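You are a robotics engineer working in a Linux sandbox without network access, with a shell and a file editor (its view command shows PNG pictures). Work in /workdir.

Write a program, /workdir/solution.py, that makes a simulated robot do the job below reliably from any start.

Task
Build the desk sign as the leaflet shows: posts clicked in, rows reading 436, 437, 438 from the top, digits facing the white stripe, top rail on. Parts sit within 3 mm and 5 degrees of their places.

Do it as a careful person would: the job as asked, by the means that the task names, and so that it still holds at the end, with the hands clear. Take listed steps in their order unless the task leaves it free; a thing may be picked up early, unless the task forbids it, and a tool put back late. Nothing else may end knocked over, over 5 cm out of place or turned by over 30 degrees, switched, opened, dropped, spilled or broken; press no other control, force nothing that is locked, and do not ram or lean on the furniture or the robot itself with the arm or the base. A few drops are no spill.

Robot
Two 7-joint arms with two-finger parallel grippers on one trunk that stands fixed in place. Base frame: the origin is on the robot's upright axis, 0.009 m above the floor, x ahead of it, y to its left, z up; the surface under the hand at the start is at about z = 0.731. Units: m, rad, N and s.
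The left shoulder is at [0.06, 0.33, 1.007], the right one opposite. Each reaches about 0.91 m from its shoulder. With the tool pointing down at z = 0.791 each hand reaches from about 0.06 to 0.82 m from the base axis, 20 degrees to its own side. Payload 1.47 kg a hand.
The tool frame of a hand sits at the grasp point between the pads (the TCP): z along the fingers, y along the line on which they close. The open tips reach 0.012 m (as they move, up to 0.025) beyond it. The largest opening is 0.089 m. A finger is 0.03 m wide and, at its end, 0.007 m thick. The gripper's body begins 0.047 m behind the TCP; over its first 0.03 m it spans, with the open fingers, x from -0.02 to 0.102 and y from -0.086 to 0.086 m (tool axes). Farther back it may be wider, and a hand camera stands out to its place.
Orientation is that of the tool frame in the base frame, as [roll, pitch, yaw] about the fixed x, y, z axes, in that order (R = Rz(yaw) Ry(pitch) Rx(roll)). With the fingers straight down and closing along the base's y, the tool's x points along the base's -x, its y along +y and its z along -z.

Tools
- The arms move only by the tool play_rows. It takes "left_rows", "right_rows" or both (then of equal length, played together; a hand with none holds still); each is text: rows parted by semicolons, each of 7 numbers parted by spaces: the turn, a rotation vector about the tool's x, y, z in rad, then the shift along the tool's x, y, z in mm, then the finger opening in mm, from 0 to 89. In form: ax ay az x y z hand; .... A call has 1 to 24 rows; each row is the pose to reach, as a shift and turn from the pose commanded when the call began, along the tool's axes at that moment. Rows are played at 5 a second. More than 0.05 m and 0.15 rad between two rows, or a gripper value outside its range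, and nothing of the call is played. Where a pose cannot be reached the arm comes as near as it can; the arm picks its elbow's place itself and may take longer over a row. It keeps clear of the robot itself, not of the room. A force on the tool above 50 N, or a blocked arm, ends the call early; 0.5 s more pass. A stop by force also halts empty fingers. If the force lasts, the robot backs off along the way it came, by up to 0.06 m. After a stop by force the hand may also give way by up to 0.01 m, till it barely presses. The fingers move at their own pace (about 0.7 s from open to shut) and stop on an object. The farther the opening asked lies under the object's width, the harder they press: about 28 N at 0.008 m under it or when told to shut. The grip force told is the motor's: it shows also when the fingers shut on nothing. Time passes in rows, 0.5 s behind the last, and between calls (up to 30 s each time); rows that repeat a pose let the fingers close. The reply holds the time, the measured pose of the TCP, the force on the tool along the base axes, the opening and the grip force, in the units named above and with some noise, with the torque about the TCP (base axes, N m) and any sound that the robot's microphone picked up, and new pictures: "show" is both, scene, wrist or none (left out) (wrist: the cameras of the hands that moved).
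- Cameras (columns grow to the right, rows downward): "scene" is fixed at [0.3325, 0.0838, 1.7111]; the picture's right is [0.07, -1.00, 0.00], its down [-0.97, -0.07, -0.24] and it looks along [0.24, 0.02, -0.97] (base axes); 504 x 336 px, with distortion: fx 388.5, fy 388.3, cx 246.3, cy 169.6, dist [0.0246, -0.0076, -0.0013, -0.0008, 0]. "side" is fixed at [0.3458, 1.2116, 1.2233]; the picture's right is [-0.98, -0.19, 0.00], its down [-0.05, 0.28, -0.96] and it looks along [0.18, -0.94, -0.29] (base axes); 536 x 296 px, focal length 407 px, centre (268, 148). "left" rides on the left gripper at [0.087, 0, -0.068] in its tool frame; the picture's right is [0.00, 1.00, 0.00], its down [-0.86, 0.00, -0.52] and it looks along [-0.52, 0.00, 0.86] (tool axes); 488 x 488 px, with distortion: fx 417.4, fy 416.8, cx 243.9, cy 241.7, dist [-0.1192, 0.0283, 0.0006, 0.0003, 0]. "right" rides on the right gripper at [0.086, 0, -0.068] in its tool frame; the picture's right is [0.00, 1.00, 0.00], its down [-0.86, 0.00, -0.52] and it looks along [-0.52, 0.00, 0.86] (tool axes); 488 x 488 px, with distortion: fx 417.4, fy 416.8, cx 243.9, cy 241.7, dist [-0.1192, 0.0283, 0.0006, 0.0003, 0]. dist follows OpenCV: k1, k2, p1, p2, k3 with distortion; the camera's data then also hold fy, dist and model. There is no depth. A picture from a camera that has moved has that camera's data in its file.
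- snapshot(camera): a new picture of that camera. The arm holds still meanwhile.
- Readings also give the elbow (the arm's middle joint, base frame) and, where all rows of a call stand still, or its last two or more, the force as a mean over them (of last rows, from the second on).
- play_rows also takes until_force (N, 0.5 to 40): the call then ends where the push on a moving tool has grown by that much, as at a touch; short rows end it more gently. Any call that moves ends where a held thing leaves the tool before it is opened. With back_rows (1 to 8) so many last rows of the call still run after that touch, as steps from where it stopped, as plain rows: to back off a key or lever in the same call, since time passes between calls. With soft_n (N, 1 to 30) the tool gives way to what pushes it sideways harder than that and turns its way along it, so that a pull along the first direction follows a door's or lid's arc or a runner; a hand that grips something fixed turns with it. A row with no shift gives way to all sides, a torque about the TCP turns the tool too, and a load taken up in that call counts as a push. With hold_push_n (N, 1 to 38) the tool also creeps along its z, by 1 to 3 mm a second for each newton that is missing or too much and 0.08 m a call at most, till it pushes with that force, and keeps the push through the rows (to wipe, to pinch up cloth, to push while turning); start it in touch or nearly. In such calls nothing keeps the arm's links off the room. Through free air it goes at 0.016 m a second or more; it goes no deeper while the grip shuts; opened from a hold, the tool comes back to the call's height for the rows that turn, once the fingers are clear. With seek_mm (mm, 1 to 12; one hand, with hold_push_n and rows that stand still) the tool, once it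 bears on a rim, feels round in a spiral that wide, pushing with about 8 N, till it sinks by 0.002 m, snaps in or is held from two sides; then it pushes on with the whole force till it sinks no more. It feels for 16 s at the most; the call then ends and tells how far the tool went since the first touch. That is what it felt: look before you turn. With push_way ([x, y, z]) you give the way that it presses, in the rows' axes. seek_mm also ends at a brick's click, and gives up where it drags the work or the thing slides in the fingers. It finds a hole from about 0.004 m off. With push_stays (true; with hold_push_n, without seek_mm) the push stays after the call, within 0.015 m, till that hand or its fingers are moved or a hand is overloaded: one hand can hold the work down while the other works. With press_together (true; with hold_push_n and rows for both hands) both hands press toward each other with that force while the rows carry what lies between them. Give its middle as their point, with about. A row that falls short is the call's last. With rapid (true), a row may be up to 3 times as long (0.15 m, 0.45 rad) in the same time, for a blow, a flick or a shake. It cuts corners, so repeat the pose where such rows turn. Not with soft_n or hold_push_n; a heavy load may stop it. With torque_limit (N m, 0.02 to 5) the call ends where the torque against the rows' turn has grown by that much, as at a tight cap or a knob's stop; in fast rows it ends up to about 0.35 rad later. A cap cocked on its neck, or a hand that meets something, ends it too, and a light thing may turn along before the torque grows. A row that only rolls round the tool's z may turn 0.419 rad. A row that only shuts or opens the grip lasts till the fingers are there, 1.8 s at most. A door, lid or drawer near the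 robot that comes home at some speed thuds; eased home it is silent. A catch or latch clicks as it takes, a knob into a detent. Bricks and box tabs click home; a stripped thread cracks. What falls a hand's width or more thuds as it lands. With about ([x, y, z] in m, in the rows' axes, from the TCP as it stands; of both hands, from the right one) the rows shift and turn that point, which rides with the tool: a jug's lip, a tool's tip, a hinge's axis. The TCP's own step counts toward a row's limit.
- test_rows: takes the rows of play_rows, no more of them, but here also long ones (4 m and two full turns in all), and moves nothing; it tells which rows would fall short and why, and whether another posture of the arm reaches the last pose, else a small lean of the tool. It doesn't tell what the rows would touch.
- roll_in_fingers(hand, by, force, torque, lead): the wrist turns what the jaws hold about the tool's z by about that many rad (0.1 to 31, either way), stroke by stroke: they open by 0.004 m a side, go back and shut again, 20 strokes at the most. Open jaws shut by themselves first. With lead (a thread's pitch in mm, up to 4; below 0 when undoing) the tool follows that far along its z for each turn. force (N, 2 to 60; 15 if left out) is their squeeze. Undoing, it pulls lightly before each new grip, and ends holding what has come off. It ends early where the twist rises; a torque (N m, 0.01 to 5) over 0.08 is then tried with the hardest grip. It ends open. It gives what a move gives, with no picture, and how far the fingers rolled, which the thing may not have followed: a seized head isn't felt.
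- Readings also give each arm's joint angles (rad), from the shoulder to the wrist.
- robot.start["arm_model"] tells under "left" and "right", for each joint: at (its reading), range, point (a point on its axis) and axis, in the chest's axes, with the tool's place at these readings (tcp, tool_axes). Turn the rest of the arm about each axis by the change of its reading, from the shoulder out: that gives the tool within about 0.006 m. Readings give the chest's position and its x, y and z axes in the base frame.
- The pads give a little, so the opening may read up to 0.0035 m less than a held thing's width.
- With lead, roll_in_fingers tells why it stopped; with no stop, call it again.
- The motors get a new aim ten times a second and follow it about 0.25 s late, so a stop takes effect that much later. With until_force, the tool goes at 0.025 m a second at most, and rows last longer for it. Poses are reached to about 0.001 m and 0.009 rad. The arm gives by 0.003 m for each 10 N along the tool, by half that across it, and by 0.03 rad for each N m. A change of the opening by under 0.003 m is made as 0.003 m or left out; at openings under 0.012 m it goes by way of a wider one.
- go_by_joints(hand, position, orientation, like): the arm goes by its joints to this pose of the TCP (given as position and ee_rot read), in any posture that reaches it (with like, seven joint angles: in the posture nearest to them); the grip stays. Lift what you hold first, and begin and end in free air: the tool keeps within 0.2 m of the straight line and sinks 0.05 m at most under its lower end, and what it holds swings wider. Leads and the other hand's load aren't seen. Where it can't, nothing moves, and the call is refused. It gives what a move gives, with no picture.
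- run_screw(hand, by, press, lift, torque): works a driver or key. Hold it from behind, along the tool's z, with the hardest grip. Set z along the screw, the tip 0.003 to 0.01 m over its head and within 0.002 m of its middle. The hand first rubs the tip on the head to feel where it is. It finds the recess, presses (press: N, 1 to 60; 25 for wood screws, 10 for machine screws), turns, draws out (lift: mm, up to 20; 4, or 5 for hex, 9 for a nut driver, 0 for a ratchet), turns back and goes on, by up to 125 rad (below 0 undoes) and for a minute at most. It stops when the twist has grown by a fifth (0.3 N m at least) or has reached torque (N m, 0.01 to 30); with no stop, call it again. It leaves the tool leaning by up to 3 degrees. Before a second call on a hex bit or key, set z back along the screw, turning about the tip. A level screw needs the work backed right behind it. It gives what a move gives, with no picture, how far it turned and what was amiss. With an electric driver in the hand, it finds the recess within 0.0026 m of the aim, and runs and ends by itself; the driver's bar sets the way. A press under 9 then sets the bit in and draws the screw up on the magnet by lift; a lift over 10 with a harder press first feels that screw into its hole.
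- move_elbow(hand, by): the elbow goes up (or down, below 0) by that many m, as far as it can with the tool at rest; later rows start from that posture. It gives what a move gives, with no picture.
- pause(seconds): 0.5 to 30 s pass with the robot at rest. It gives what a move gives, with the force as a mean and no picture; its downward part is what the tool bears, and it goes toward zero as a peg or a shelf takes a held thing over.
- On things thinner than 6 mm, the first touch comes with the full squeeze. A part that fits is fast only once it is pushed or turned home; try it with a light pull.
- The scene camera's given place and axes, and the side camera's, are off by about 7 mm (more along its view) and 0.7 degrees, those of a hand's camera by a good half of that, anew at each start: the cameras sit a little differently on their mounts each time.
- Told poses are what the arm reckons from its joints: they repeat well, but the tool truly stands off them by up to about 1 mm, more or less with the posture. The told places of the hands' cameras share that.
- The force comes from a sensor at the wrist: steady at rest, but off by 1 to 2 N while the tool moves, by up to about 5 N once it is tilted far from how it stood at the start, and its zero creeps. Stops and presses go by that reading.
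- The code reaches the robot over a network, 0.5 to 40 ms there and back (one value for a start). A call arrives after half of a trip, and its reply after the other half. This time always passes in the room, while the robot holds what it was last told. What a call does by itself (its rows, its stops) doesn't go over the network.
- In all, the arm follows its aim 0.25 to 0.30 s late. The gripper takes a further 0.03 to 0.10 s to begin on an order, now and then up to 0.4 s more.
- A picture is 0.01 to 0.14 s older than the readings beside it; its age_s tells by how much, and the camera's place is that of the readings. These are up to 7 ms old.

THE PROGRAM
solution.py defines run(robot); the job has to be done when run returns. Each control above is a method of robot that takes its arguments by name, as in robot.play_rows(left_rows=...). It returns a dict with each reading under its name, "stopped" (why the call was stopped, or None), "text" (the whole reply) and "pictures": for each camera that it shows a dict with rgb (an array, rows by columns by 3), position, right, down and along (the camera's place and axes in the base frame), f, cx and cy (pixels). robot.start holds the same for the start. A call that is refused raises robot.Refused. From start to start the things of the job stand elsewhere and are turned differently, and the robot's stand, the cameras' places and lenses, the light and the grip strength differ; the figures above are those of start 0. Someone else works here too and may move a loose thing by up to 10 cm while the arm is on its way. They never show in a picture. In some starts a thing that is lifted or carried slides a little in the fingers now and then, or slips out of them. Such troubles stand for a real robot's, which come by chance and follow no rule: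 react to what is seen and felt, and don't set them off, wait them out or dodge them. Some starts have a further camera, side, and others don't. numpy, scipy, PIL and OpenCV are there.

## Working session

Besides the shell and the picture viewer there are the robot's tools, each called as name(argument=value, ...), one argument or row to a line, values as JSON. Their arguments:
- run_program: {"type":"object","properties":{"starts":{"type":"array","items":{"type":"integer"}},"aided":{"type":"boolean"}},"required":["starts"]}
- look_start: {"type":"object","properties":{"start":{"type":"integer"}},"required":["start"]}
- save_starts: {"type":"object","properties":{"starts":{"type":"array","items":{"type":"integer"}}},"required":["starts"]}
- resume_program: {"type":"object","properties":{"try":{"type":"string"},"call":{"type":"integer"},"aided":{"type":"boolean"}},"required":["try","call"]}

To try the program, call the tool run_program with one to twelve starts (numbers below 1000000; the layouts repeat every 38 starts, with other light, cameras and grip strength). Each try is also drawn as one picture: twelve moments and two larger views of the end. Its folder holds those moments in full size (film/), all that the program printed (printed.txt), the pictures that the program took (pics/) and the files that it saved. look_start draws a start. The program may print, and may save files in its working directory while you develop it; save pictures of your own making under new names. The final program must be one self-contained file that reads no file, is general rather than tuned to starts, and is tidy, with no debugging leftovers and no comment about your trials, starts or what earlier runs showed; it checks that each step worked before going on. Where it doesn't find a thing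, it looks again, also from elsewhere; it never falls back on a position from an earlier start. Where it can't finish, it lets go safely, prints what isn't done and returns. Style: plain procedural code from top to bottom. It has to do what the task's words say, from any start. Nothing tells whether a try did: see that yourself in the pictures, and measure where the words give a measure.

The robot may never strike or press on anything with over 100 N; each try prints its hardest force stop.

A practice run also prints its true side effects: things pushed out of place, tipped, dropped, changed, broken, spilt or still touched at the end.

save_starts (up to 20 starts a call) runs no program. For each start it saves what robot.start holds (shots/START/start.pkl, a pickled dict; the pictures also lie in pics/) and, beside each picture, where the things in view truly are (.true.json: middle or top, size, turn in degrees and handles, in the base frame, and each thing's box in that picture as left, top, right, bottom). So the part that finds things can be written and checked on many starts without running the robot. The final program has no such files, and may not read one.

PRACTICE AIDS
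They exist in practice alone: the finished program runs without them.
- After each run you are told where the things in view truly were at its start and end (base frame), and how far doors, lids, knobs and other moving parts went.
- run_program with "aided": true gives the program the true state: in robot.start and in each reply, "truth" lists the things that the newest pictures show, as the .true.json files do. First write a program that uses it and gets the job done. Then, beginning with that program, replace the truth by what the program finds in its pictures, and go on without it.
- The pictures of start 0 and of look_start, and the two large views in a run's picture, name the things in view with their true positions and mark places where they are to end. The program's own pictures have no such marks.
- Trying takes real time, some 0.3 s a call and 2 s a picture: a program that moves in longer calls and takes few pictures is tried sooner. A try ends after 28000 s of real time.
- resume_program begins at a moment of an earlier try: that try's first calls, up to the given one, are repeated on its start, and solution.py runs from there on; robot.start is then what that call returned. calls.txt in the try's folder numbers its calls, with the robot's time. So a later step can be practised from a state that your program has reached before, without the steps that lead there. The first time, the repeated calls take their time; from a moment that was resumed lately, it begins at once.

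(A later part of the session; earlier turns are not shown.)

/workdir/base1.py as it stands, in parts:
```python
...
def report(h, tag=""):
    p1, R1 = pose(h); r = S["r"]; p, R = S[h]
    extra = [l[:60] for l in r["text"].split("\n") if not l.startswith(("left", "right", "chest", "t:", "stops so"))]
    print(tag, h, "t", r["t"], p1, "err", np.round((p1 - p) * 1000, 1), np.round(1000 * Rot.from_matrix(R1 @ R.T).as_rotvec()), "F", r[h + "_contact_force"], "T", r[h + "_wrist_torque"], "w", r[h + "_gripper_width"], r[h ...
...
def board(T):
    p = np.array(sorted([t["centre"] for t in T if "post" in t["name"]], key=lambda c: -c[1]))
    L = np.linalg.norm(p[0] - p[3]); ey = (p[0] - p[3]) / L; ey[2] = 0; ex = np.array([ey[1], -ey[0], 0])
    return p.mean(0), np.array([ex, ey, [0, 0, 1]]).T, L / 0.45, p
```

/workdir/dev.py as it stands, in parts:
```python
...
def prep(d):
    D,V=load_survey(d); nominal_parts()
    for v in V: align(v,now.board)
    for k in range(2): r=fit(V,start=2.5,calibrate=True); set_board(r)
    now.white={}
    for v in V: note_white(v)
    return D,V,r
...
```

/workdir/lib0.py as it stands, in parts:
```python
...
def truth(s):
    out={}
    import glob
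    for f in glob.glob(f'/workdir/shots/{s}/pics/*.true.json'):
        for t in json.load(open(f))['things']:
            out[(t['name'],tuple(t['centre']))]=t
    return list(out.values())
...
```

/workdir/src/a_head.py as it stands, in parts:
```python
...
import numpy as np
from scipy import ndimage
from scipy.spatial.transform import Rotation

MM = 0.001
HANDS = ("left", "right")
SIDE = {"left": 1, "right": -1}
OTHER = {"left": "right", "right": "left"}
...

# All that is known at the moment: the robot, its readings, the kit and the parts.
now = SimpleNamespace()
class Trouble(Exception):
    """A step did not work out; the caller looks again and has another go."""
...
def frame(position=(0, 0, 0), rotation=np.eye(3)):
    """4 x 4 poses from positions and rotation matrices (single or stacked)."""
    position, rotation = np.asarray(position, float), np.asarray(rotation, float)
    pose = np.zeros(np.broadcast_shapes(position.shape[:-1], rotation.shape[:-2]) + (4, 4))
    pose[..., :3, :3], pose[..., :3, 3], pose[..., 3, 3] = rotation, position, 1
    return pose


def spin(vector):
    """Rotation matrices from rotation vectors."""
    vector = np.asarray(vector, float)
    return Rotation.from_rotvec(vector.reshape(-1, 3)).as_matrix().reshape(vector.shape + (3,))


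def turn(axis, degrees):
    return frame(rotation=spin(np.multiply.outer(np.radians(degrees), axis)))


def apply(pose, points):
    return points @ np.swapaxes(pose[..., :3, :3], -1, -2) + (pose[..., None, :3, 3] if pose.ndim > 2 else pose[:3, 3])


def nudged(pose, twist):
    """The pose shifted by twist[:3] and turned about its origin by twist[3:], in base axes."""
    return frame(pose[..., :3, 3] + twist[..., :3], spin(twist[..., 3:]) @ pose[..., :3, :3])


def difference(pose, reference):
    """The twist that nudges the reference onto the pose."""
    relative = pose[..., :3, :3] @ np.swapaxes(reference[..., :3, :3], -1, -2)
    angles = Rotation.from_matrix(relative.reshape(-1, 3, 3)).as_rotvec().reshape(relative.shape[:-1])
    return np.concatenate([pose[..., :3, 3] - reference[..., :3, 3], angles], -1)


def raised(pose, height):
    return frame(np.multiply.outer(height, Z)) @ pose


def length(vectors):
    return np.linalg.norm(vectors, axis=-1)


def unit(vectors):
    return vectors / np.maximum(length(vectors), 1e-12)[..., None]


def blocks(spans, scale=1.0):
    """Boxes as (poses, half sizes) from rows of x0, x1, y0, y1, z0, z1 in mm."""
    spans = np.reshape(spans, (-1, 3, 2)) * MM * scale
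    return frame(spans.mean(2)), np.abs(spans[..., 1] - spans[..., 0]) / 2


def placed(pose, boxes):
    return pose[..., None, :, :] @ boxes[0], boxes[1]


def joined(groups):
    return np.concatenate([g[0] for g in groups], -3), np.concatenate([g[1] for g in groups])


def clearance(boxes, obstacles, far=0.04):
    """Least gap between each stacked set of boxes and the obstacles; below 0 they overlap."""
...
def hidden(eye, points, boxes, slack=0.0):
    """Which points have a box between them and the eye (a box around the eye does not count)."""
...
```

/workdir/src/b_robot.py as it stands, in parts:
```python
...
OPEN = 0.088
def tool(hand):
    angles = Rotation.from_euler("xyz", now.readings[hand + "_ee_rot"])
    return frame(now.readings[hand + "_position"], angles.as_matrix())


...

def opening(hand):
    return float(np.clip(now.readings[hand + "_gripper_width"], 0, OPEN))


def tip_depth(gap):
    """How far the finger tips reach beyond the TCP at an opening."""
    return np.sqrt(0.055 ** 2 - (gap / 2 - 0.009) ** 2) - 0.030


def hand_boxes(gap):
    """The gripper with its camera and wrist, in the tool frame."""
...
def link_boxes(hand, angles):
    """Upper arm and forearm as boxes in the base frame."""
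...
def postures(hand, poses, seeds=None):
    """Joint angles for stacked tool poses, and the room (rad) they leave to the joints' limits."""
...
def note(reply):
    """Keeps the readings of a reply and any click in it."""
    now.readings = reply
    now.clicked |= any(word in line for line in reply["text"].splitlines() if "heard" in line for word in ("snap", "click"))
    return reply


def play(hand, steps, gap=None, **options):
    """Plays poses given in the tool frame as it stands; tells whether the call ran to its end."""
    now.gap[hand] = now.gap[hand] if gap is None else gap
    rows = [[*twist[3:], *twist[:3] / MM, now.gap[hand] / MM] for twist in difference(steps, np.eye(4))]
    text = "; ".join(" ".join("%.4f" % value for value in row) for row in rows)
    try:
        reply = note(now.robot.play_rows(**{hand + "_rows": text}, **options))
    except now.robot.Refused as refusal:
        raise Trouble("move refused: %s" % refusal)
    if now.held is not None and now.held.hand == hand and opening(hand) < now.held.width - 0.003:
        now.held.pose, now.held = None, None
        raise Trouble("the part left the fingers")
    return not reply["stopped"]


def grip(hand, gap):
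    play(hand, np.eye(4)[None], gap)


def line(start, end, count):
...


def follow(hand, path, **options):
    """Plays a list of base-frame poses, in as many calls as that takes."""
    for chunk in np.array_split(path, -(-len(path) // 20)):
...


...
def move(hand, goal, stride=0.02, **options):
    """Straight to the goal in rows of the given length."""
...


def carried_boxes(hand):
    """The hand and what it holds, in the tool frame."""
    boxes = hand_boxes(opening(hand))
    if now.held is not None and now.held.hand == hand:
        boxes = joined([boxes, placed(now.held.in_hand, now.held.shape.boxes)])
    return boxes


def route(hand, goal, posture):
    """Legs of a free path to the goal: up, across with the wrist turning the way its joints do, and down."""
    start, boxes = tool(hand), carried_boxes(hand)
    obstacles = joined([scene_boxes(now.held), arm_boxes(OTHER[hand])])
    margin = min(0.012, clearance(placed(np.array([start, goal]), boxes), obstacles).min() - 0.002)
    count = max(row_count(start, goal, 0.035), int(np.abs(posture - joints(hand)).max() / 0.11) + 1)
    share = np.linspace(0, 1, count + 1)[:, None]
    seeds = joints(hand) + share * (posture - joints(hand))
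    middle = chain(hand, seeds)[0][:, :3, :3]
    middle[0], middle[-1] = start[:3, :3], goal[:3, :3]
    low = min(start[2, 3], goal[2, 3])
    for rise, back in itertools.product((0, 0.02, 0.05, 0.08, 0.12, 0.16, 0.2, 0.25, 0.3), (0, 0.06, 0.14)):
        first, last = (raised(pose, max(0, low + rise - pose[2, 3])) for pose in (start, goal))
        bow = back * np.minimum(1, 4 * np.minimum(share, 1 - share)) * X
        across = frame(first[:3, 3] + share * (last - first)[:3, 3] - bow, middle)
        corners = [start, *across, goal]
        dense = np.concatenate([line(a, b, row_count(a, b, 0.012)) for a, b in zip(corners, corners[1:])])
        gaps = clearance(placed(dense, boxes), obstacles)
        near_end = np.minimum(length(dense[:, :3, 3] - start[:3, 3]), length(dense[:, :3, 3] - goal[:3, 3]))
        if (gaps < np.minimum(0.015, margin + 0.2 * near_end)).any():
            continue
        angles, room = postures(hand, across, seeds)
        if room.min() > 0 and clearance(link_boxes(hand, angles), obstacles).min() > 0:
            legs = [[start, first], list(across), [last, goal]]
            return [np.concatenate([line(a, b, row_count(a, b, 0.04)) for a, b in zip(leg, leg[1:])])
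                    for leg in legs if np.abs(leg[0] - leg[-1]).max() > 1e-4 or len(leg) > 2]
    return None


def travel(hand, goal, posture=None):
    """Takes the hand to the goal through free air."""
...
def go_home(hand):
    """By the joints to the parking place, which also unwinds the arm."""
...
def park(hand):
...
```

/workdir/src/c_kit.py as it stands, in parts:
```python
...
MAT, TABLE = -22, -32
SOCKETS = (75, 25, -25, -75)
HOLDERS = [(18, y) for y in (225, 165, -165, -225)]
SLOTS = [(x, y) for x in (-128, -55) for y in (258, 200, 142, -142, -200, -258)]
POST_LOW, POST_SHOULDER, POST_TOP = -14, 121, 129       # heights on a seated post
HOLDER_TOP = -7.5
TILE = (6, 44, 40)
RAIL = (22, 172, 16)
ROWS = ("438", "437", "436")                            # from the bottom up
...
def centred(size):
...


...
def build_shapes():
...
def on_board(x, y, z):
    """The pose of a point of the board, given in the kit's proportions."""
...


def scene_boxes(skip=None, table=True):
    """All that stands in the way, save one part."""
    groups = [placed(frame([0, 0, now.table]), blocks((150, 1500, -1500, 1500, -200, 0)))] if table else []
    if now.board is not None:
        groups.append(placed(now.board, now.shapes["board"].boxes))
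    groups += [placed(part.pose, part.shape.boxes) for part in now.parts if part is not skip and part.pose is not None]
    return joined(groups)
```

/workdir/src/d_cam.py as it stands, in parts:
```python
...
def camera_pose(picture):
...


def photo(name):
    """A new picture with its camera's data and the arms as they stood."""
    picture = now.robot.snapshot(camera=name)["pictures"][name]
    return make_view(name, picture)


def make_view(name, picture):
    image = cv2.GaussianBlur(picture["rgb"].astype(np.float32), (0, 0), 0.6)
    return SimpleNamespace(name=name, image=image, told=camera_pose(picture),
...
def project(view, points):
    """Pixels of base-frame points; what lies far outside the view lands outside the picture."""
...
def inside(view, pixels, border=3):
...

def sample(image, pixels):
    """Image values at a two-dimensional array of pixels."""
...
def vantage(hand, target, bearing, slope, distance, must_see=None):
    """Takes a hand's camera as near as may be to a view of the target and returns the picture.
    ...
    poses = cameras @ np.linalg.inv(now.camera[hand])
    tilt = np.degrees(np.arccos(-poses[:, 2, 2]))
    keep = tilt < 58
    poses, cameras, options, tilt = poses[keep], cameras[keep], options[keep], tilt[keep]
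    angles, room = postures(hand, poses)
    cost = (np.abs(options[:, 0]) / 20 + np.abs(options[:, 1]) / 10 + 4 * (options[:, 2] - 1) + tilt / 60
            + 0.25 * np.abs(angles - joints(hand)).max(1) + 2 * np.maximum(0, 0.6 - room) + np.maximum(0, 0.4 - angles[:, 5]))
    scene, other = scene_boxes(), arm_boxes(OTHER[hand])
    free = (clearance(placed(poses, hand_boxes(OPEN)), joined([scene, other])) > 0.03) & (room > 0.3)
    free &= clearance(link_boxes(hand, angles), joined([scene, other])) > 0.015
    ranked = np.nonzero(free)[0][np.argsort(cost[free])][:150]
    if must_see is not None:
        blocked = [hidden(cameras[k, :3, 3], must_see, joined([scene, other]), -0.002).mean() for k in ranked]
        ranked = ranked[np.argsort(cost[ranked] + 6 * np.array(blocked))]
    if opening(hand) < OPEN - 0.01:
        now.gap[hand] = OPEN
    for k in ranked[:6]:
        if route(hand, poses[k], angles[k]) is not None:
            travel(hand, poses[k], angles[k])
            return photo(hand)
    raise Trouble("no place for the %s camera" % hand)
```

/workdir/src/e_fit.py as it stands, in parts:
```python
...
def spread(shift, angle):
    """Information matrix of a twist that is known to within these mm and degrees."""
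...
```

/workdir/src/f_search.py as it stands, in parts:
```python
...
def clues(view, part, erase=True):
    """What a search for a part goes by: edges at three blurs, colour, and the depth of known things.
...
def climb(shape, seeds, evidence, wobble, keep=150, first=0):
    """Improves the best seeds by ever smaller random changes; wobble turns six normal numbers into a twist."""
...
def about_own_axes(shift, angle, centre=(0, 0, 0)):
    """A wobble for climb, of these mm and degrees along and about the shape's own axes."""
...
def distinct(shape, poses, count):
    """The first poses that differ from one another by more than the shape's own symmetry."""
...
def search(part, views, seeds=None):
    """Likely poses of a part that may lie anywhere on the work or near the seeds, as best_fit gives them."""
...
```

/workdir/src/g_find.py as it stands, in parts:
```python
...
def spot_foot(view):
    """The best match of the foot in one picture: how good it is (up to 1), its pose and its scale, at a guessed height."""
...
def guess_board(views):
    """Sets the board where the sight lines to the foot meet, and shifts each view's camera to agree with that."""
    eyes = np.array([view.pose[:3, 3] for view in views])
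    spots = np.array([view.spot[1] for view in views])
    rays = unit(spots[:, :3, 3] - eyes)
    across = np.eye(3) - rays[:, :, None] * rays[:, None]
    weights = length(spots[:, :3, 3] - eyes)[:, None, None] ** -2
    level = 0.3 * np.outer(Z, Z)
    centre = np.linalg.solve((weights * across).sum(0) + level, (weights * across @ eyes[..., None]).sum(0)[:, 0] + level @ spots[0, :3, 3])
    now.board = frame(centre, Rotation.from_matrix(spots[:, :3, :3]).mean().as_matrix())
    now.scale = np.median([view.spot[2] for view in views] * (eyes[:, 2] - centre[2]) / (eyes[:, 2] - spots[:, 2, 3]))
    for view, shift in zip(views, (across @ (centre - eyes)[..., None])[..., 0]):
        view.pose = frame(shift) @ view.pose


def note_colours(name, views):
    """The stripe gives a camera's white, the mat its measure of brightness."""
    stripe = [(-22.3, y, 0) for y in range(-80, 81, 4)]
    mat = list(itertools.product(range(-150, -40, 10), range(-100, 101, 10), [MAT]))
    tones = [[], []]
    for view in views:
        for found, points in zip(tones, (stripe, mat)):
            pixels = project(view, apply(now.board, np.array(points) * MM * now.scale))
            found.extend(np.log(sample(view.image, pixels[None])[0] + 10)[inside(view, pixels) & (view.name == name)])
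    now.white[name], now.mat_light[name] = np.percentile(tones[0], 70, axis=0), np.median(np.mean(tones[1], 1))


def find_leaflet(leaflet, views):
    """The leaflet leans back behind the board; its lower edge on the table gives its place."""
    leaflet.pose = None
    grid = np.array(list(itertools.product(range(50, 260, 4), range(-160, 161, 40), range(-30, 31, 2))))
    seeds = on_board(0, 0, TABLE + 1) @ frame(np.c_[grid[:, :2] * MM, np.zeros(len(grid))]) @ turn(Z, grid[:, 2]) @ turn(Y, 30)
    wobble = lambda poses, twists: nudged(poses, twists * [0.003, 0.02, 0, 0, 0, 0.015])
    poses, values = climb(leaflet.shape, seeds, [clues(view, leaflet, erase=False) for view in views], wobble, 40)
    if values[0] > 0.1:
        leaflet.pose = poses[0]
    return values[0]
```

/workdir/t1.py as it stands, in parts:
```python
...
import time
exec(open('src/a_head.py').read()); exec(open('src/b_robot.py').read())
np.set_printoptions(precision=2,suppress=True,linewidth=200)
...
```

```bash
cd /workdir && python - <<'E'
def sub(p,a,b):
    s=open(p).read(); assert s.count(a)==1,(p,a,s.count(a)); open(p,'w').write(s.replace(a,b))
sub('src/a_head.py','from scipy import ndimage\n','')
p='src/b_robot.py'
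sub(p,'''def opening(hand):''','''def force(hand):
    return np.array(now.readings[hand + "_contact_force"])


def opening(hand):''')
sub(p,'''    """Keeps the readings of a reply and any click in it."""
    now.readings = reply
    now.clicked |= any(word in line for line in reply["text"].splitlines() if "heard" in line for word in ("snap", "click"))
    return reply
''','''    """Keeps the readings of a reply and any click in it, and watches over the part that is held."""
    now.readings, part = reply, now.held
    now.clicked |= any(word in line for line in reply["text"].splitlines() if "heard" in line for word in ("snap", "click"))
    if part is not None:
        part.pose = tool(part.hand) @ part.in_hand
        if opening(part.hand) < part.gripped - 0.003:
            now.held = None
            lose(part, "it slipped out of the fingers")
    return reply


def lose(part, why):
    """Marks a part as one that has to be looked for."""
    part.last, part.pose, part.strayed = apply(part.pose, part.shape.middle), None, True
    raise Trouble(why)
''')
sub(p,'''    if now.held is not None and now.held.hand == hand and opening(hand) < now.held.width - 0.003:
        now.held.pose, now.held = None, None
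        raise Trouble("the part left the fingers")
''','')
sub(p,'''    boxes = hand_boxes(opening(hand))
    if now.held is not None and now.held.hand == hand:
''','''    boxes = hand_boxes(max(opening(hand), now.gap[hand]))
    if hand not in free_hands():
''')
sub(p,'''def carried_boxes(hand):''','''def free_hands():
    return [hand for hand in HANDS if now.held is None or now.held.hand != hand]


def carried_boxes(hand):''')
sub(p,'''    low = min(start[2, 3], goal[2, 3])
''','''    low = min(start[2, 3], goal[2, 3]) + 0.08 * (hand in free_hands() and length(start[:2, 3] - goal[:2, 3]) > 0.15)
''')
p='src/c_kit.py'
sub(p,'''def scene_boxes(skip=None, table=True):''','''def surroundings():
    """The room beside the work, where things may stand that the program has not looked at."""
    if now.board is None:
        return blocks((150, 1500, -1500, 1500, -200, 0))
    return placed(now.board, blocks([(-300, 400, y, 2 * y, TABLE, 130) for y in (430, -430)]))


def scene_boxes(skip=None, table=True):''')
p='src/d_cam.py'
sub(p,'''    picture = now.robot.snapshot(camera=name)["pictures"][name]
    return make_view(name, picture)


def make_view(name, picture):
''','''    picture = note(now.robot.snapshot(camera=name))["pictures"][name]
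''')
sub(p,'''    free = (clearance(placed(poses, hand_boxes(OPEN)), joined([scene, other])) > 0.03) & (room > 0.3)
''','''    free = (clearance(placed(poses, hand_boxes(OPEN)), joined([scene, other, surroundings()])) > 0.03) & (room > 0.3)
''')
sub(p,'''    if opening(hand) < OPEN - 0.01:
        now.gap[hand] = OPEN
''','''    now.gap[hand] = OPEN
''')
E
cat > src/h_read.py <<'E'
# ---------------------------------------------------------------- reading the tiles

GLYPHS = {                                              # 20 rows of 16 dots, 1.5 mm apart
    "2": "000007e01ff01ff83e7c3c3c003c0038007800f001f007c00f801f001e003ff83ffc3ffc3ff80000",
    "3": "000007e00ff81ff83e7c3c3c003c007803f803f003f8007c003c383c3c3c3e7c1ff80ff000800000",
    "4": "000000f801f801f803f803f807780f780e781c783c7838787ffe7ffe7ffe00780078007800300000",
    "5": "00001ff81ff83ff83c003c003c003ff03ff83ffc3c3c003c003c003c3c3c3ffc1ff80ff001c00000",
    "6": "000007e00ff01ff81e781c303c003de03ff03ff83e7c3c3c3c3c3c3c1c3c1f7c0ff80ff001c00000",
    "7": "00003ffc3ffc3ffc003c0078007800f000e001e003c003c003800780078007800700070006000000",
    "8": "000007e01ff81ff83c3c3c3c3c3c1c781ff80ff01ff83c3c3c3c3c3c3c3c3c3c1ff80ff003c00000",
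}


def tile_face(digit):
    """The print on a tile: the digit and the line under it."""
    face = np.zeros((24, 24), np.float32)
    face[:20, 4:20] = np.unpackbits(np.frombuffer(bytes.fromhex(GLYPHS[digit]), np.uint8)).reshape(20, 16)
    face[21:23, 3:21] = 0.7
    return cv2.GaussianBlur(face, (0, 0), 0.6).ravel()


def read_face(tile, pose, view):
    """The digit that the front of a tile at this pose shows best, how well (up to 1), and how much of it is in view."""
    z, y = np.mgrid[17.25:-18:-1.5, 17.25:-18:-1.5].reshape(2, -1)
    points = apply(pose, np.c_[np.full(len(z), -TILE[0] / 2), y, z] * MM * now.scale)
    eye = view.pose[:3, 3]
    shown = inside(view, project(view, points)) & ~hidden(eye, points, joined([scene_boxes(tile), view.arms]))
    if shown.mean() < 0.3 or unit(pose[:3, 3] - eye) @ pose[:3, 0] < 0.25:
        return None, 0.0, 0.0
    shifts = np.array(list(itertools.product([0], (-1, 0, 1), (-1, 0, 1)))) * 0.8 * MM @ pose[:3, :3].T
    tones = sample(view.image, project(view, points[shown] + shifts[:, None]))[..., :2].mean(2)
    faces = np.array([tile_face(digit)[shown] for digit in GLYPHS])
    grain = 0.15 * tones.mean() + 3
    tones, faces = tones - tones.mean(1, keepdims=True), faces - faces.mean(1, keepdims=True)
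    match = (unit(faces) @ tones.T / np.sqrt((tones ** 2 + grain ** 2).sum(1))).max(1)
    return list(GLYPHS)[match.argmax()], match.max(), shown.mean()


def orient(tile, views):
    """Turns a tile's frame so that its digit is upright on the front, or else so that a blank side is the back."""
    turns = np.concatenate([tile.shape.same, turn(X, 90) @ tile.shape.same])
    readings = [(*read_face(tile, tile.pose @ turned, view), turned) for turned in turns for view in views]
    digit, match, _, turned = max(readings, key=lambda reading: reading[1])
    if match > 0.7:
        tile.pose, tile.known = tile.pose @ turned, True
        return digit
    _, _, shown, turned = max(readings[:4 * len(views)], key=lambda reading: reading[2])
    if shown > 0.5:
        tile.pose = tile.pose @ turned @ turn(Z, 180)
    return None


E
cat > src/i_plan.py <<'E'
# ---------------------------------------------------------------- choosing grasps

PLAY = 0.009            # how much wider than a part the fingers open
STANDOFF = 0.06         # how far a hand comes in and draws back along its fingers
HAND_OVER = 9.0         # the cost of passing a part to the other hand


def finger_room(width):
    """The space that a hand takes at a part: shut on it, open, and drawn back."""
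    wide = hand_boxes(width + PLAY)
    return joined([hand_boxes(width), wide] + [placed(frame(-back * Z), wide) for back in (STANDOFF / 2, STANDOFF)])


def make_grips(span, families):
    """Tool poses in a part's frame, their widths and their costs; span is the box that the pads bear on.

    A family gives the closing axis, points of the part, how far the tips go past them, and a cost for each point.
    """
    span, poses, widths, costs = np.reshape(span, (3, 2)) * MM * now.scale, [], [], []
    for axis, points, depths, extras in families:
        width, closing = span[axis, 1] - span[axis, 0], np.eye(3)[axis]
        facing = frame(rotation=np.transpose([np.roll(closing, -1), closing, np.roll(closing, 1)]))
        pad = np.array(list(itertools.product(range(-11, 12, 2), [0], np.arange(-29.5, 0)))) * MM + tip_depth(width) * Z
        palm = hand_boxes(width + PLAY)
        for (point, extra), depth, flip in itertools.product(zip(points, extras), depths, (0, 180)):
            ring = frame(np.array(point) * MM * now.scale) @ facing @ turn(Y, np.arange(0, 360, 15)) @ turn(Z, flip)
            ring = ring @ frame((depth * MM - tip_depth(width)) * Z)
            touching = apply(ring, pad)
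            area = 2.0 * ((touching > span[:, 0]) & (touching < span[:, 1])).all(-1).sum(1)
            keep = (area > 45) & (clearance(placed(ring, palm), blocks(span / MM)) > 0.002)
            poses, widths, costs = poses + list(ring[keep]), widths + [width] * keep.sum(), costs + list(extra + 200 / area[keep])
    return SimpleNamespace(poses=np.array(poses), widths=np.array(widths), costs=np.array(costs))


def build_grips():
    along_post, along_rail = [(0, 0, z) for z in (110, 90, 65, 40, 12)], [(0, y, 0) for y in range(-75, 76, 25)]
    post = [(axis, along_post, (4, 10), np.arange(5) * 0.2 + 0.3 * axis) for axis in (0, 1)]
    tile = [(0, [(0, 0, 10), (0, 0, -10), (0, 12, 0), (0, -12, 0)], [7], [0] * 4),
            (1, [(0, 0, 13), (0, 0, 0), (0, 0, -13)], (0.7, 2), [1] * 3), (2, [(0, 0, 0)], (0.7, 2), [2])]
    rail = [(axis, along_rail, (2, 6), np.abs(along_rail)[:, 1] / 30) for axis in (0, 2)]
    now.grips = {"post": make_grips((-8, 8, -7, 7, 0, POST_SHOULDER), post), "tile": make_grips(centred(TILE), tile),
                 "rail": make_grips(centred(RAIL), rail)}


def finger_gaps(poses, widths, obstacles):
    """The least gap between the obstacles and a hand that takes or leaves a part at each pose."""
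    gaps = np.zeros(len(poses))
    for width in np.unique(widths):
        gaps[widths == width] = clearance(placed(poses[widths == width], finger_room(width)), obstacles, 0.012)
    return gaps


def rate(poses, widths, obstacles):
    """For each hand, the cost of taking or leaving a part with the tool at each pose; infinite where it can't."""
    widths, tilt = np.broadcast_to(widths, len(poses)), np.degrees(np.arccos((-poses[:, 2, 2]).clip(-1, 1)))
    gaps, costs = np.zeros(len(poses)), {hand: np.full(len(poses), np.inf) for hand in HANDS}
    gaps[tilt < 100] = finger_gaps(poses[tilt < 100], widths[tilt < 100], obstacles)
    free = np.nonzero(gaps > 0.0004)[0]
    if len(free):
        poses = poses[free]
        crowded = clearance(placed(poses @ frame(-STANDOFF * Z), hand_boxes(0.03)), surroundings()) < 0
        common = (tilt[free] / 45) ** 2 + 0.003 / (gaps[free] + 0.001) + 3 * crowded
        for hand in HANDS:
            angles, room = postures(hand, poses)
            for away in (poses @ frame(-STANDOFF * Z), raised(poses, 0.06)):
                room = np.minimum(room, postures(hand, away, angles)[1])
            possible = (room > 0.15) & (clearance(link_boxes(hand, angles), obstacles) > 0.01)
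            costs[hand][free] = np.where(possible, common + 8 * np.maximum(0, 0.55 - room), np.inf)
    return costs


def place(part):
    return on_board(*part.place)


def entry(part):
    """How far over its place a part is when it first meets what takes it."""
    heights = {"post": -POST_LOW, "tile": POST_TOP + TILE[2] / 2 - part.place[2], "rail": POST_TOP - POST_SHOULDER}
    return heights[part.kind] * MM * now.scale


def releases(part):
    """The poses in which the part may be let go, and their costs. A tile slides the rest of the way in its grooves."""
    if part.kind == "tile":
        return raised(place(part), entry(part) - np.array([36, 30, 25, 20]) * MM * now.scale), np.array([0, 0.3, 1, 3])
    return place(part) @ part.shape.same, np.zeros(len(part.shape.same))


def placing_costs(part, grasps, widths):
    """For each hand, the costs of putting the part in its place: a row for each release, a column for each grasp."""
    poses, extras = releases(part)
    costs = rate((poses[:, None] @ grasps).reshape(-1, 4, 4), np.tile(widths, len(poses)), scene_boxes(part))
    return {hand: costs[hand].reshape(len(poses), -1) + extras[:, None] for hand in HANDS}


def rank_grasps(part, taking):
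    """(cost, hand, grasp, width), the best first, from each hand's costs of taking the part by each of its grips.

    A grasp in which the part can't be placed counts with the cost of passing it on to the other hand.
    """
    grips, options = now.grips[part.kind], []
    placing = {hand: costs.min(0) for hand, costs in placing_costs(part, grips.poses, grips.widths).items()}
    taking = {hand: costs + grips.costs + min(part.troubles, 2) * now.random.random(len(costs)) for hand, costs in taking.items()}
    for hand, costs in taking.items():
        options += [(total, hand, k) for k, total in enumerate(costs + placing[hand]) if total < np.inf]
    if not options or min(options)[0] > HAND_OVER:
        for hand, costs in taking.items():
            onward = np.minimum(placing[OTHER[hand]] + grips.costs, 20)
            useful = np.argsort(onward)[:60]
            for k in [k for k in np.argsort(costs)[:40] if costs[k] < np.inf]:
                fits = finger_gaps(grips.poses[useful], grips.widths[useful], placed(grips.poses[k], finger_room(grips.widths[k]))) > 0.003
                options.append((costs[k] + HAND_OVER + onward[useful][fits].min(initial=21), hand, k))
    return [(total, hand, grips.poses[k], grips.widths[k]) for total, hand, k in sorted(options)]


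def picking_costs(part):
    grips = now.grips[part.kind]
    return rate(part.pose @ grips.poses, grips.widths, scene_boxes(part))


def in_the_air(part):
    """Poses of all sorts for a held part in the free air over the mat, and what they cost the hand that holds it."""
    points = apply(now.board, np.array([(-110, y, 170) for y in (-130, -50, 30)] * 1000) * MM)
    poses = frame(points, Rotation.random(len(points), 0).as_matrix()) @ frame(-part.shape.middle)
    costs = air_costs(part, part.hand, poses @ np.linalg.inv(part.in_hand), part.width)
    return poses[costs < np.inf], costs[costs < np.inf]


def air_costs(part, hand, poses, width):
    """As rate, for a hand that is to come from its own side."""
    return rate(poses, width, scene_boxes(part))[hand] + 6 * np.maximum(0, SIDE[hand] * poses[:, 1, 2] + 0.3)


E
python - <<'E'
def sub(p,a,b):
    s=open(p).read(); assert s.count(a)==1,(p,a,s.count(a)); open(p,'w').write(s.replace(a,b))
p='/workdir/src/g_find.py'
sub(p,'''    """Sets the board where the sight lines to the foot meet, and shifts each view's camera to agree with that."""''',
'''    """The board's pose and scale from where the sight lines to the foot meet; each view's camera is shifted to agree."""''')
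sub(p,'''    now.board = frame(centre, Rotation.from_matrix(spots[:, :3, :3]).mean().as_matrix())
    now.scale = np.median([view.spot[2] for view in views] * (eyes[:, 2] - centre[2]) / (eyes[:, 2] - spots[:, 2, 3]))
    for view, shift in zip(views, (across @ (centre - eyes)[..., None])[..., 0]):
        view.pose = frame(shift) @ view.pose
''','''    for view, shift in zip(views, (across @ (centre - eyes)[..., None])[..., 0]):
        view.pose = frame(shift) @ view.pose
    scales = [view.spot[2] for view in views] * (eyes[:, 2] - centre[2]) / (eyes[:, 2] - spots[:, 2, 3])
    return frame(centre, Rotation.from_matrix(spots[:, :3, :3]).mean().as_matrix()), np.median(scales)
''')
sub(p,'''    if values[0] > 0.1:
        leaflet.pose = poses[0]
    return values[0]
''','''    if values[0] > 0.1:
        leaflet.pose = poses[0]
''')
sub(p,'''def note_colours(name, views):
    """The stripe gives a camera's white, the mat its measure of brightness."""''','''def note_colours(name, views):
    """The stripe gives a camera's white, the mat its measure of brightness."""''')
E
cat > src/j_look.py <<'E'
# ---------------------------------------------------------------- keeping track of the board and the parts

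def add_part(kind, pose=None, digit=None):
    part = SimpleNamespace(number=next(now.counter), kind=kind, shape=now.shapes[kind], pose=pose, digit=digit, place=None,
                           seated=False, strayed=pose is None, known=pose is not None, last=None, troubles=0)
    now.parts.append(part)
    return part


def parts_of(kind):
    return [part for part in now.parts if part.kind == kind]


def stock_board(pose, scale):
    """Sets the board up with a post in each holder and a tile in each slot, till the pictures tell otherwise."""
    now.board, now.scale, now.table, now.parts = pose, scale, pose[2, 3] + TABLE * MM * scale, []
    build_shapes()
    for x, y in HOLDERS:
        add_part("post", on_board(x, y, HOLDER_TOP))
    for x, y in SLOTS:
        add_part("tile", on_board(x, y, MAT + TILE[2] / 2))


def shift_board(pose):
    """Gives the board a new pose; the parts on it go along."""
    shift, now.board = pose @ np.linalg.inv(now.board), pose
    for part in now.parts:
        if part.pose is not None and part is not now.held and part.kind != "leaflet":
            part.pose = shift @ part.pose


def board_point(x, y, z):
    return on_board(x, y, z)[:3, 3]


def sight_board():
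    """Views of the free hands, from high up, in which the foot was spotted. The scene camera tells where to look first."""
    for hand in HANDS:
        park(hand)
    match, pose, _ = spot_foot(photo("scene"))
    targets = [pose[:3, 3]] * bool(match > 0.5) + [np.array([0.6, y, now.table]) for y in (0.05, 0.25, -0.15)]
    views = []
    for target, hand in itertools.product(targets, free_hands()):
        view = vantage(hand, target, 20 * SIDE[hand], 25, 0.46)
        park(hand)
        view.spot = spot_foot(view)
        views += [view] * bool(view.spot[0] > 0.6)
        if {view.name for view in views} == set(free_hands()):
            return views
    raise Trouble("the foot of the sign is not to be seen")


def calibrate(views, start):
    result = fit(views, start=start, calibrate=True)
    if result.board_share < 0.5:
        raise Trouble("the board does not fit the pictures")
    now.mount = result.mounts
    stock_board(result.board, result.scale)
    for hand in HANDS:
        note_colours(hand, views)


def read_racks(views):
    """Reads the digits of the tiles in the racks; a slot that shows none is taken for empty."""
    for tile in parts_of("tile"):
        digit, match, _ = max((read_face(tile, tile.pose, view) for view in views), key=lambda reading: reading[1])
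        tile.digit = digit if match > 0.7 else None
    now.parts = [part for part in now.parts if part.kind != "tile" or part.digit]


def survey():
    """Measures the board, the kit's scale and the cameras' mounts, reads the tiles and finds the leaflet."""
    far = sight_board()
    stock_board(*guess_board(far))
    calibrate(far, 4)
    find_leaflet(add_part("leaflet"), far)
    near, racks = [], []
    for hand in HANDS:
        side = SIDE[hand]
        for point, bearing, slope, distance in (((-10, 60 * side, 0), 120, 15, 0.27), ((-20, 0, 0), -60, 30, 0.24), ((-20, 30 * side, 0), 35, 50, 0.25)):
            near.append(vantage(hand, board_point(*point), bearing * side, slope, distance))
            near[-1].spot = spot_foot(near[-1])
        racks.append(vantage(hand, board_point(-85, 200 * side, 0), 0, 52, 0.25))
        racks.append(vantage(hand, board_point(-90, 130 * side, MAT), 60 * side, 25, 0.4))
        park(hand)
    spotted = far + [view for view in near if view.spot[0] > 0.6]
    for view in spotted:
        view.pose = view.told @ now.mount[view.name]
    stock_board(*guess_board(spotted))
    calibrate(spotted, 4)
    for view in racks:
        view.pose = view.told @ now.mount[view.name]
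    calibrate(spotted + racks, 3)
    read_racks(racks)
    find_leaflet(add_part("leaflet"), far + racks[1::2])
    build_grips()
    return far + racks[1::2]


def check_board(views, result):
    """Takes the board's pose from a fit; if its outline was not found, the board has been moved and is sought anew."""
    if result.board_share > 0.45 or result.seen[:, 0].sum() < 80:
        shift_board(result.board)
        return
    views = sight_board()
    pose = guess_board(views)[0]
    pose[2, 3] = now.board[2, 3]
    shift_board(pose)
    for start in (4, 2):
        shift_board(fit(views, start=start).board)
    raise Trouble("the board has been moved")


def look(target, bearing, slope, distance, must_see=None):
    """A view of the target by the nearer free hand, or else by the other; the bearing counts toward that hand's side."""
    hands = sorted(free_hands(), key=lambda hand: -SIDE[hand] * target[1])
    for hand in hands:
        try:
            if OTHER[hand] in hands:
                park(OTHER[hand])
            return vantage(hand, target, bearing * SIDE[hand], slope, distance, must_see)
        except Trouble:
            if hand == hands[-1]:
                raise


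def look_closely(part, pose):
    """Two near views of where a part may be."""
    target, points = apply(pose, part.shape.middle), apply(pose, part.shape.core)
    distance = 0.2 if part.kind == "tile" else 0.24
    views = [look(target, bearing, 35, distance, points) for bearing in (-10, 75)]
    check_board(views, fit(views, start=3))
    return views


def confirm(part, pose):
    """Looks closely at a likely pose and keeps what is found there, if it is the part."""
    views = look_closely(part, pose)
    jitter = about_own_axes(3, 4, part.shape.middle)
    seeds = jitter(np.repeat(pose @ part.shape.alike, 500, 0), now.random.normal(size=(500 * len(part.shape.alike), 6)))
    merit, share, pose = search(part, views, seeds)[0]
    if share < 0.55 or merit < 15:
        return False
    part.pose, part.known = pose, False
    if part.kind == "tile" and orient(part, views) not in (None, part.digit):
        spare = add_part("tile", part.pose)
        part.pose = None
    return part.pose is not None


def seen_in_place(part, views):
    """Whether the views show the part in its sockets, grooves or pegs; if so, its pose is set."""
    part.pose = None
    if part.kind == "tile":
        poses = raised(place(part), np.arange(0, entry(part) - 0.01, 0.002))
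        readings = [(*read_face(part, pose, view), pose) for pose in poses for view in views]
        digit, match, _, pose = max(readings, key=lambda reading: reading[1])
        found = digit == part.digit and match > 0.7
    else:
        sizes = (0.4, 0.4, 2), (2, 2, 1)
        seeds = about_own_axes(*sizes)(raised(place(part), entry(part) / 4)[None], now.random.normal(size=(600, 6)))
        part.pose = climb(part.shape, seeds, [clues(view, part) for view in views], about_own_axes(*sizes), 30, 1)[0][0]
        result = fit(views, [(part, place(part), spread((1, 1, 4), 3))], 2)
        pose, offset = result.poses[0], difference(result.poses[0], place(part))
        found = result.shares[0] > 0.5 and length(offset[:2]) < 0.002 and offset[2] < entry(part)
    part.pose = pose if found else None
    return found


def find(part, views=()):
    """Looks for a part: in the views at hand, in its place and where it was last, then all over the work."""
    if part.last is not None and length(part.last - apply(place(part), part.shape.middle))[()] < 0.25:
        if length((part.last - place(part)[:3, 3])[:2]) < 0.03:
            front = [look(board_point(0, part.place[1], 60), bearing, 55, 0.25) for bearing in (-10, 40)]
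            check_board(front, fit(front, start=3))
            if seen_in_place(part, front):
                return
    below = None if part.last is None else np.append(part.last[:2], board_point(0, 0, MAT)[2])
    tours = [[(below, 0, 25, 0.36), (below, 85, 20, 0.36)]] * (below is not None)
    tours += [[(board_point(-80, y, MAT), bearing, 25, 0.4) for y in (170, -170) for bearing in (0, 70)],
              [(board_point(60, y, MAT), bearing, 12, 0.38) for y in (130, -130) for bearing in (30, 100)],
              [(board_point(x, y, MAT), 40, 30, 0.42) for x, y in ((-50, 330), (-190, 120), (-190, -120), (-50, -330))]]
    for tour in [None] * bool(views) + tours:
        if tour:
            views = [look(*sight) for sight in tour]
            check_board(views, fit(views, start=3))
        for merit, share, pose in search(part, views)[:2]:
            if share > 0.35 and confirm(part, pose):
                return
    part.troubles += 4
    raise Trouble("it is not to be seen")


def measure(part, views):
    """Finds how the held part sits in the fingers, where it may have slid, and how the board stands to it."""
    pad = tool(part.hand) @ frame((tip_depth(part.width) - 0.008) * Z)
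    slide = lambda poses, twists: pad @ nudged(np.eye(4), twists * [0.0025, 0.0004, 0.0025, 0.006, 0.04, 0.006]) @ np.linalg.inv(pad) @ poses
    twists = now.random.normal(size=(5000, 6)) * [12 if part.kind == "rail" else 4, 0, 4, 0, 3, 0] * now.random.random((5000, 1)) ** 0.5
    evidence, candidates = [clues(view, part) for view in views], [part.pose]
    for variant in part.pose @ part.shape.alike[:None if part.strayed and part.kind == "post" else 1]:
        candidates += list(distinct(part.shape, climb(part.shape, slide(variant, twists), evidence, slide, 40)[0], 2))
    results = []
    for candidate in candidates:
        axes, part.pose = pad[:3, :3].T, candidate
        to_pad = np.block([[axes, axes @ np.cross(np.eye(3), pad[:3, 3] - candidate[:3, 3]).T], [np.zeros((3, 3)), axes]])
        results.append(fit(views, [(part, candidate, to_pad.T @ spread((2, 0.7, 2), (0.7, 2, 0.7)) @ to_pad)], 2))
    result = results[int(np.argmax([result.gains[0] + 4 * (k == 0) for k, result in enumerate(results)]))]
    part.pose = tool(part.hand) @ part.in_hand
    check_board(views, result)
    if result.shares[0] < 0.4:
        raise Trouble("it can't be made out in the fingers")
    part.pose = result.poses[0]
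    if part.kind == "tile" and not part.known:
        orient(part, views)
    part.in_hand = np.linalg.inv(tool(part.hand)) @ part.pose


E
cat > src/k_work.py <<'E'
# ---------------------------------------------------------------- the work

def close_in(hand, part, grasp, width):
    """From the stand-off to the grasp, feeling its way, and shuts the fingers on the part."""
    goal = part.pose @ grasp
    move(hand, goal @ frame(-0.015 * Z), 0.005, until_force=6)
    if not slide_to(hand, goal, goal[:3, 2], 4):
        short = (goal[:3, 3] - tool(hand)[:3, 3]) @ goal[:3, 2]
        move(hand, tool(hand) @ frame(-(0.03 if short > 0.003 else 0.003) * Z), 0.01)
        if short > 0.003:
            lose(part, "the fingers met something on the way to it")
    grip(hand, 0)
    if not -0.0045 < opening(hand) - width < 0.003:
        grip(hand, max(width, opening(hand)) + PLAY)
        move(hand, tool(hand) @ frame(-STANDOFF * Z), 0.01, until_force=10)
        lose(part, "the fingers did not close on it")
    in_hand = np.linalg.inv(tool(hand)) @ part.pose
    in_hand[1, 3] = np.linalg.inv(grasp)[1, 3]
    part.hand, part.in_hand, part.width, part.gripped, now.held = hand, in_hand, width, opening(hand), part


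def slide_to(hand, goal, direction, limit):
    """Lines up with the goal, then goes to it along the direction in short rows; tells whether it met nothing."""
    ahead = (goal[:3, 3] - tool(hand)[:3, 3]) @ direction
    return follow(hand, line(frame(-ahead * direction) @ goal, goal, int(abs(ahead) / 0.002) + 1), until_force=limit)


def let_go(hand, width):
    grip(hand, width + PLAY)
    move(hand, tool(hand) @ frame(-STANDOFF * Z), 0.005, until_force=10)


def pick(part):
    """Takes a part where it lies, after a last look from just above it, and lifts it."""
    options = rank_grasps(part, picking_costs(part))
    if not options:
        lose(part, "no hand can get at it")
    _, hand, grasp, width = options[0]
    park(OTHER[hand])
    now.gap[hand] = width + PLAY
    travel(hand, part.pose @ grasp @ frame(-STANDOFF * Z))
    result = fit([photo(hand)], [(part, part.pose, spread((2, 2, 0.5), (1, 1, 1.5)))], 3)
    if result.shares[0] < 0.45 or length(difference(result.poses[0], part.pose)[:3]) > 0.005:
        lose(part, "it is not where it was")
    part.pose = result.poses[0]
    close_in(hand, part, grasp, width)
    if not move(hand, raised(tool(hand), 0.025), 0.005):
        raise Trouble("it does not lift")


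def read_in_hand(tile):
    """Shows the front of a held tile to the other hand's camera."""
    watcher = OTHER[tile.hand]
    poses, costs = in_the_air(tile)
    costs += 8 * (poses[:, :3, 0] @ unit(np.array([-0.4, SIDE[watcher], 0.4])))
    park(watcher)
    travel(tile.hand, poses[costs.argmin()] @ np.linalg.inv(tile.in_hand))
    front = -tile.pose[:3, 0]
    bearing, slope = np.degrees([np.arctan2(front[1], -front[0]), np.arccos(front[2])])
    measure(tile, [vantage(watcher, tile.pose[:3, 3], bearing, min(slope, 65), 0.2), photo(tile.hand)])
    if not tile.known:
        tile.in_hand = tile.in_hand @ turn(Z, 180)
        raise Trouble("its digit can't be read")


def hand_over(part):
    """Passes the held part to the other hand, in the air over the mat."""
    giver, taker, grips, held_by = part.hand, OTHER[part.hand], now.grips[part.kind], part.width
    fits = finger_gaps(grips.poses, grips.widths, placed(np.linalg.inv(part.in_hand), finger_room(held_by))) > 0.003
    poses, costs = in_the_air(part)
    meetings = []
    for total, _, grasp, width in rank_grasps(part, {taker: np.where(fits, 0, np.inf)})[:12]:
        together = total + costs + air_costs(part, taker, poses @ grasp, width)
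        meetings += [(together[k], poses[k], grasp, width) for k in np.argsort(together)[:1] if together[k] < np.inf]
    if not meetings:
        raise Trouble("the other hand can't take it over")
    _, pose, grasp, width = min(meetings, key=lambda meeting: meeting[0])
    park(taker)
    travel(giver, pose @ np.linalg.inv(part.in_hand))
    now.gap[taker] = width + PLAY
    travel(taker, part.pose @ grasp @ frame(-STANDOFF * Z))
    before = part.pose
    measure(part, [photo(taker), photo(giver)])
    if length(difference(part.pose, before) * [1, 1, 1, 0.04, 0.04, 0.04]) > 0.007:
        raise Trouble("it sits otherwise in the fingers than was planned")
    close_in(taker, part, grasp, width)
    let_go(giver, held_by)
    park(giver)


def best_release(part):
    """The pose in which the held part is best let go, or None if its hand can't bring it there as it is held."""
    costs = placing_costs(part, np.linalg.inv(part.in_hand)[None], [part.width])[part.hand][:, 0]
    return releases(part)[0][costs.argmin()] if costs.min() < 20 else None


def insert(part):
    """Lines the held part up over its place under both hands' cameras, lets it in and lets go."""
    hand, watcher = part.hand, OTHER[part.hand]
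    over = lambda release, gap: raised(release, place(part)[2, 3] + entry(part) + gap - release[2, 3])
    park(watcher)
    travel(hand, over(best_release(part), 0.028) @ np.linalg.inv(part.in_hand))
    mouth = board_point(*part.place[:2], 0 if part.kind == "post" else min(part.place[2] + 100, POST_SHOULDER - 15))
    bearing = SIDE[watcher] * (15 + 40 * abs(tool(hand)[:3, 1] @ now.board[:3, 1]))
    view = vantage(watcher, mouth + 0.025 * Z * (part.kind == "post"), bearing, 60, 0.24, apply(part.pose, part.shape.edges[::6, 0]))
    offset, misses = np.zeros(3), 0
    for _ in range(10):
        measure(part, [view or photo(watcher), photo(hand)])
        view, release = None, best_release(part)
        if release is None:
            raise Trouble("it has slid too far in the fingers")
        error = difference(part.pose, over(release, 0.004))
        if length(error[:3]) > 0.002 or length(error[3:]) > 0.015:
            if not move(hand, over(release, 0.004) @ np.linalg.inv(part.in_hand), 0.004, until_force=5):
                move(hand, raised(tool(hand), 0.01), 0.005)
            continue
        tip = apply(part.pose, part.shape.middle) + (part.pose[:3, 2] * (POST_LOW - 57.5) * MM if part.kind == "post" else 0)
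        shift = np.append((release[:3, 3] - tip)[:2], release[2, 3] - part.pose[2, 3] - 0.002 * (part.kind != "tile"))
        slide_to(hand, frame(shift + offset) @ tool(hand), -Z, 6)
        depth = place(part)[2, 3] + entry(part) - part.pose[2, 3]
        if depth > {"post": 0.008, "tile": 0.017, "rail": 0.003}[part.kind]:
            now.held = None
            let_go(hand, part.width)
            return [photo(watcher), photo(hand)]
        move(hand, raised(tool(hand), depth + 0.005), 0.004)
        misses += 1
        offset = spin(2.4 * misses * Z) @ X * 0.0006 * np.sqrt(misses - 1)
    raise Trouble("it does not go in")


def press(part, limit):
    """Pushes a part home from above with shut finger tips, till it clicks, is there, or takes the limit's force."""
    top = {"post": POST_TOP, "tile": TILE[2] / 2, "rail": RAIL[2] / 2}[part.kind] * MM * now.scale * Z
    start, end = apply(part.pose, top), apply(place(part), top)
    yaws, leans = np.array(list(itertools.product(range(0, 360, 30), (0, 8, 16, 22)))).T
    stances = frame(rotation=now.board[:3, :3]) @ turn(Z, yaws) @ turn(Y, 180 - leans) @ frame(-tip_depth(0) * Z)
    costs = rate(frame(start + 0.003 * Z) @ stances, 0.0, scene_boxes(part))
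    for hand in HANDS:
        costs[hand] += leans / 15 + 0.3 * length(difference(stances, tool(hand))[:, 3:]) + 2 * length(tool(hand)[:2, 3] - start[:2])
    hand = min(HANDS, key=lambda hand: costs[hand].min())
    if costs[hand].min() == np.inf:
        raise Trouble("no hand can press it")
    stance = stances[costs[hand].argmin()]
    if length(tool(hand)[:2, 3] - start[:2]) > 0.08:
        park(OTHER[hand])
    now.gap[hand] = 0
    travel(hand, frame(start + 0.02 * Z) @ stance)
    grip(hand, 0)
    unloaded, pushed = force(hand), np.zeros(3)
    slide_to(hand, frame(end - 0.003 * Z + (start - end) * [1, 1, 0]) @ stance, -Z, 3)
    for _ in range(18):
        load = force(hand) - unloaded
        if now.clicked or load[2] > limit:
            break
        step = (((frame(end) @ stance)[:3, 3] - tool(hand)[:3, 3]) * 0.7 + load * 0.25 * MM).clip(-0.0015, 0.0015) * [1, 1, 0] - 0.003 * Z
        pushed += step
        if not play(hand, frame(step @ tool(hand)[:3, :3])[None]):
            pushed[:] = 0
            break
    back = np.vstack([np.outer((0.25, 0.5, 0.75, 1), -pushed), np.outer((0.02, 0.04, 0.06), Z) - pushed])
    play(hand, frame(back @ tool(hand)[:3, :3]))
    return hand


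def front_views(part):
    views = [look(board_point(0, part.place[1], 60), bearing, 55, 0.25) for bearing in (40, -10)]
    check_board(views, fit(views, start=3))
    return views


def height_over_place(part):
    return part.pose[2, 3] - place(part)[2, 3]


def stands_in_place(part):
    """Whether the part is known to be in its socket, in its grooves or on its pegs, home or not."""
    offset = difference(part.pose, place(part))
    return length(offset[:2]) < 0.002 and -0.003 < offset[2] < entry(part) and length(offset[3:]) < 0.15


def bring(part):
    """Takes a part from wherever it is to its place and lets go of it; returns views of it there."""
    if now.held is None:
        pick(part)
    if part.kind == "tile" and not part.known:
        read_in_hand(part)
    for _ in range(3):
        if best_release(part) is not None:
            now.clicked = False
            return insert(part)
        hand_over(part)
    raise Trouble("no grasp suits its place")


def settle(part):
    """Gets a part that stands in its place all the way home, and checks that."""
    if part.kind == "tile" and height_over_place(part) < 0.0025:
        return
    if part.kind == "tile" or not now.clicked:
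        now.clicked = False
        hand = press(part, 8 if part.kind == "tile" else 38)
        last = part.pose
        if not seen_in_place(part, [photo(name) for name in HANDS]) and not seen_in_place(part, front_views(part)):
            part.pose = last
            lose(part, "it left its place under the push")
    if height_over_place(part) > 0.0025 or (part.kind == "post" and not now.clicked):
        raise Trouble("it has not gone home")


def install(part, name):
    """Gets one part home, whatever state it is in, and looks again after each trouble."""
    now.clicked = False
    while part.troubles < 9:
        try:
            if now.held is None and part.pose is None:
                find(part)
            if now.held is not None or not stands_in_place(part):
                views = bring(part)
                last = part.pose
                if not seen_in_place(part, views) and not seen_in_place(part, front_views(part)):
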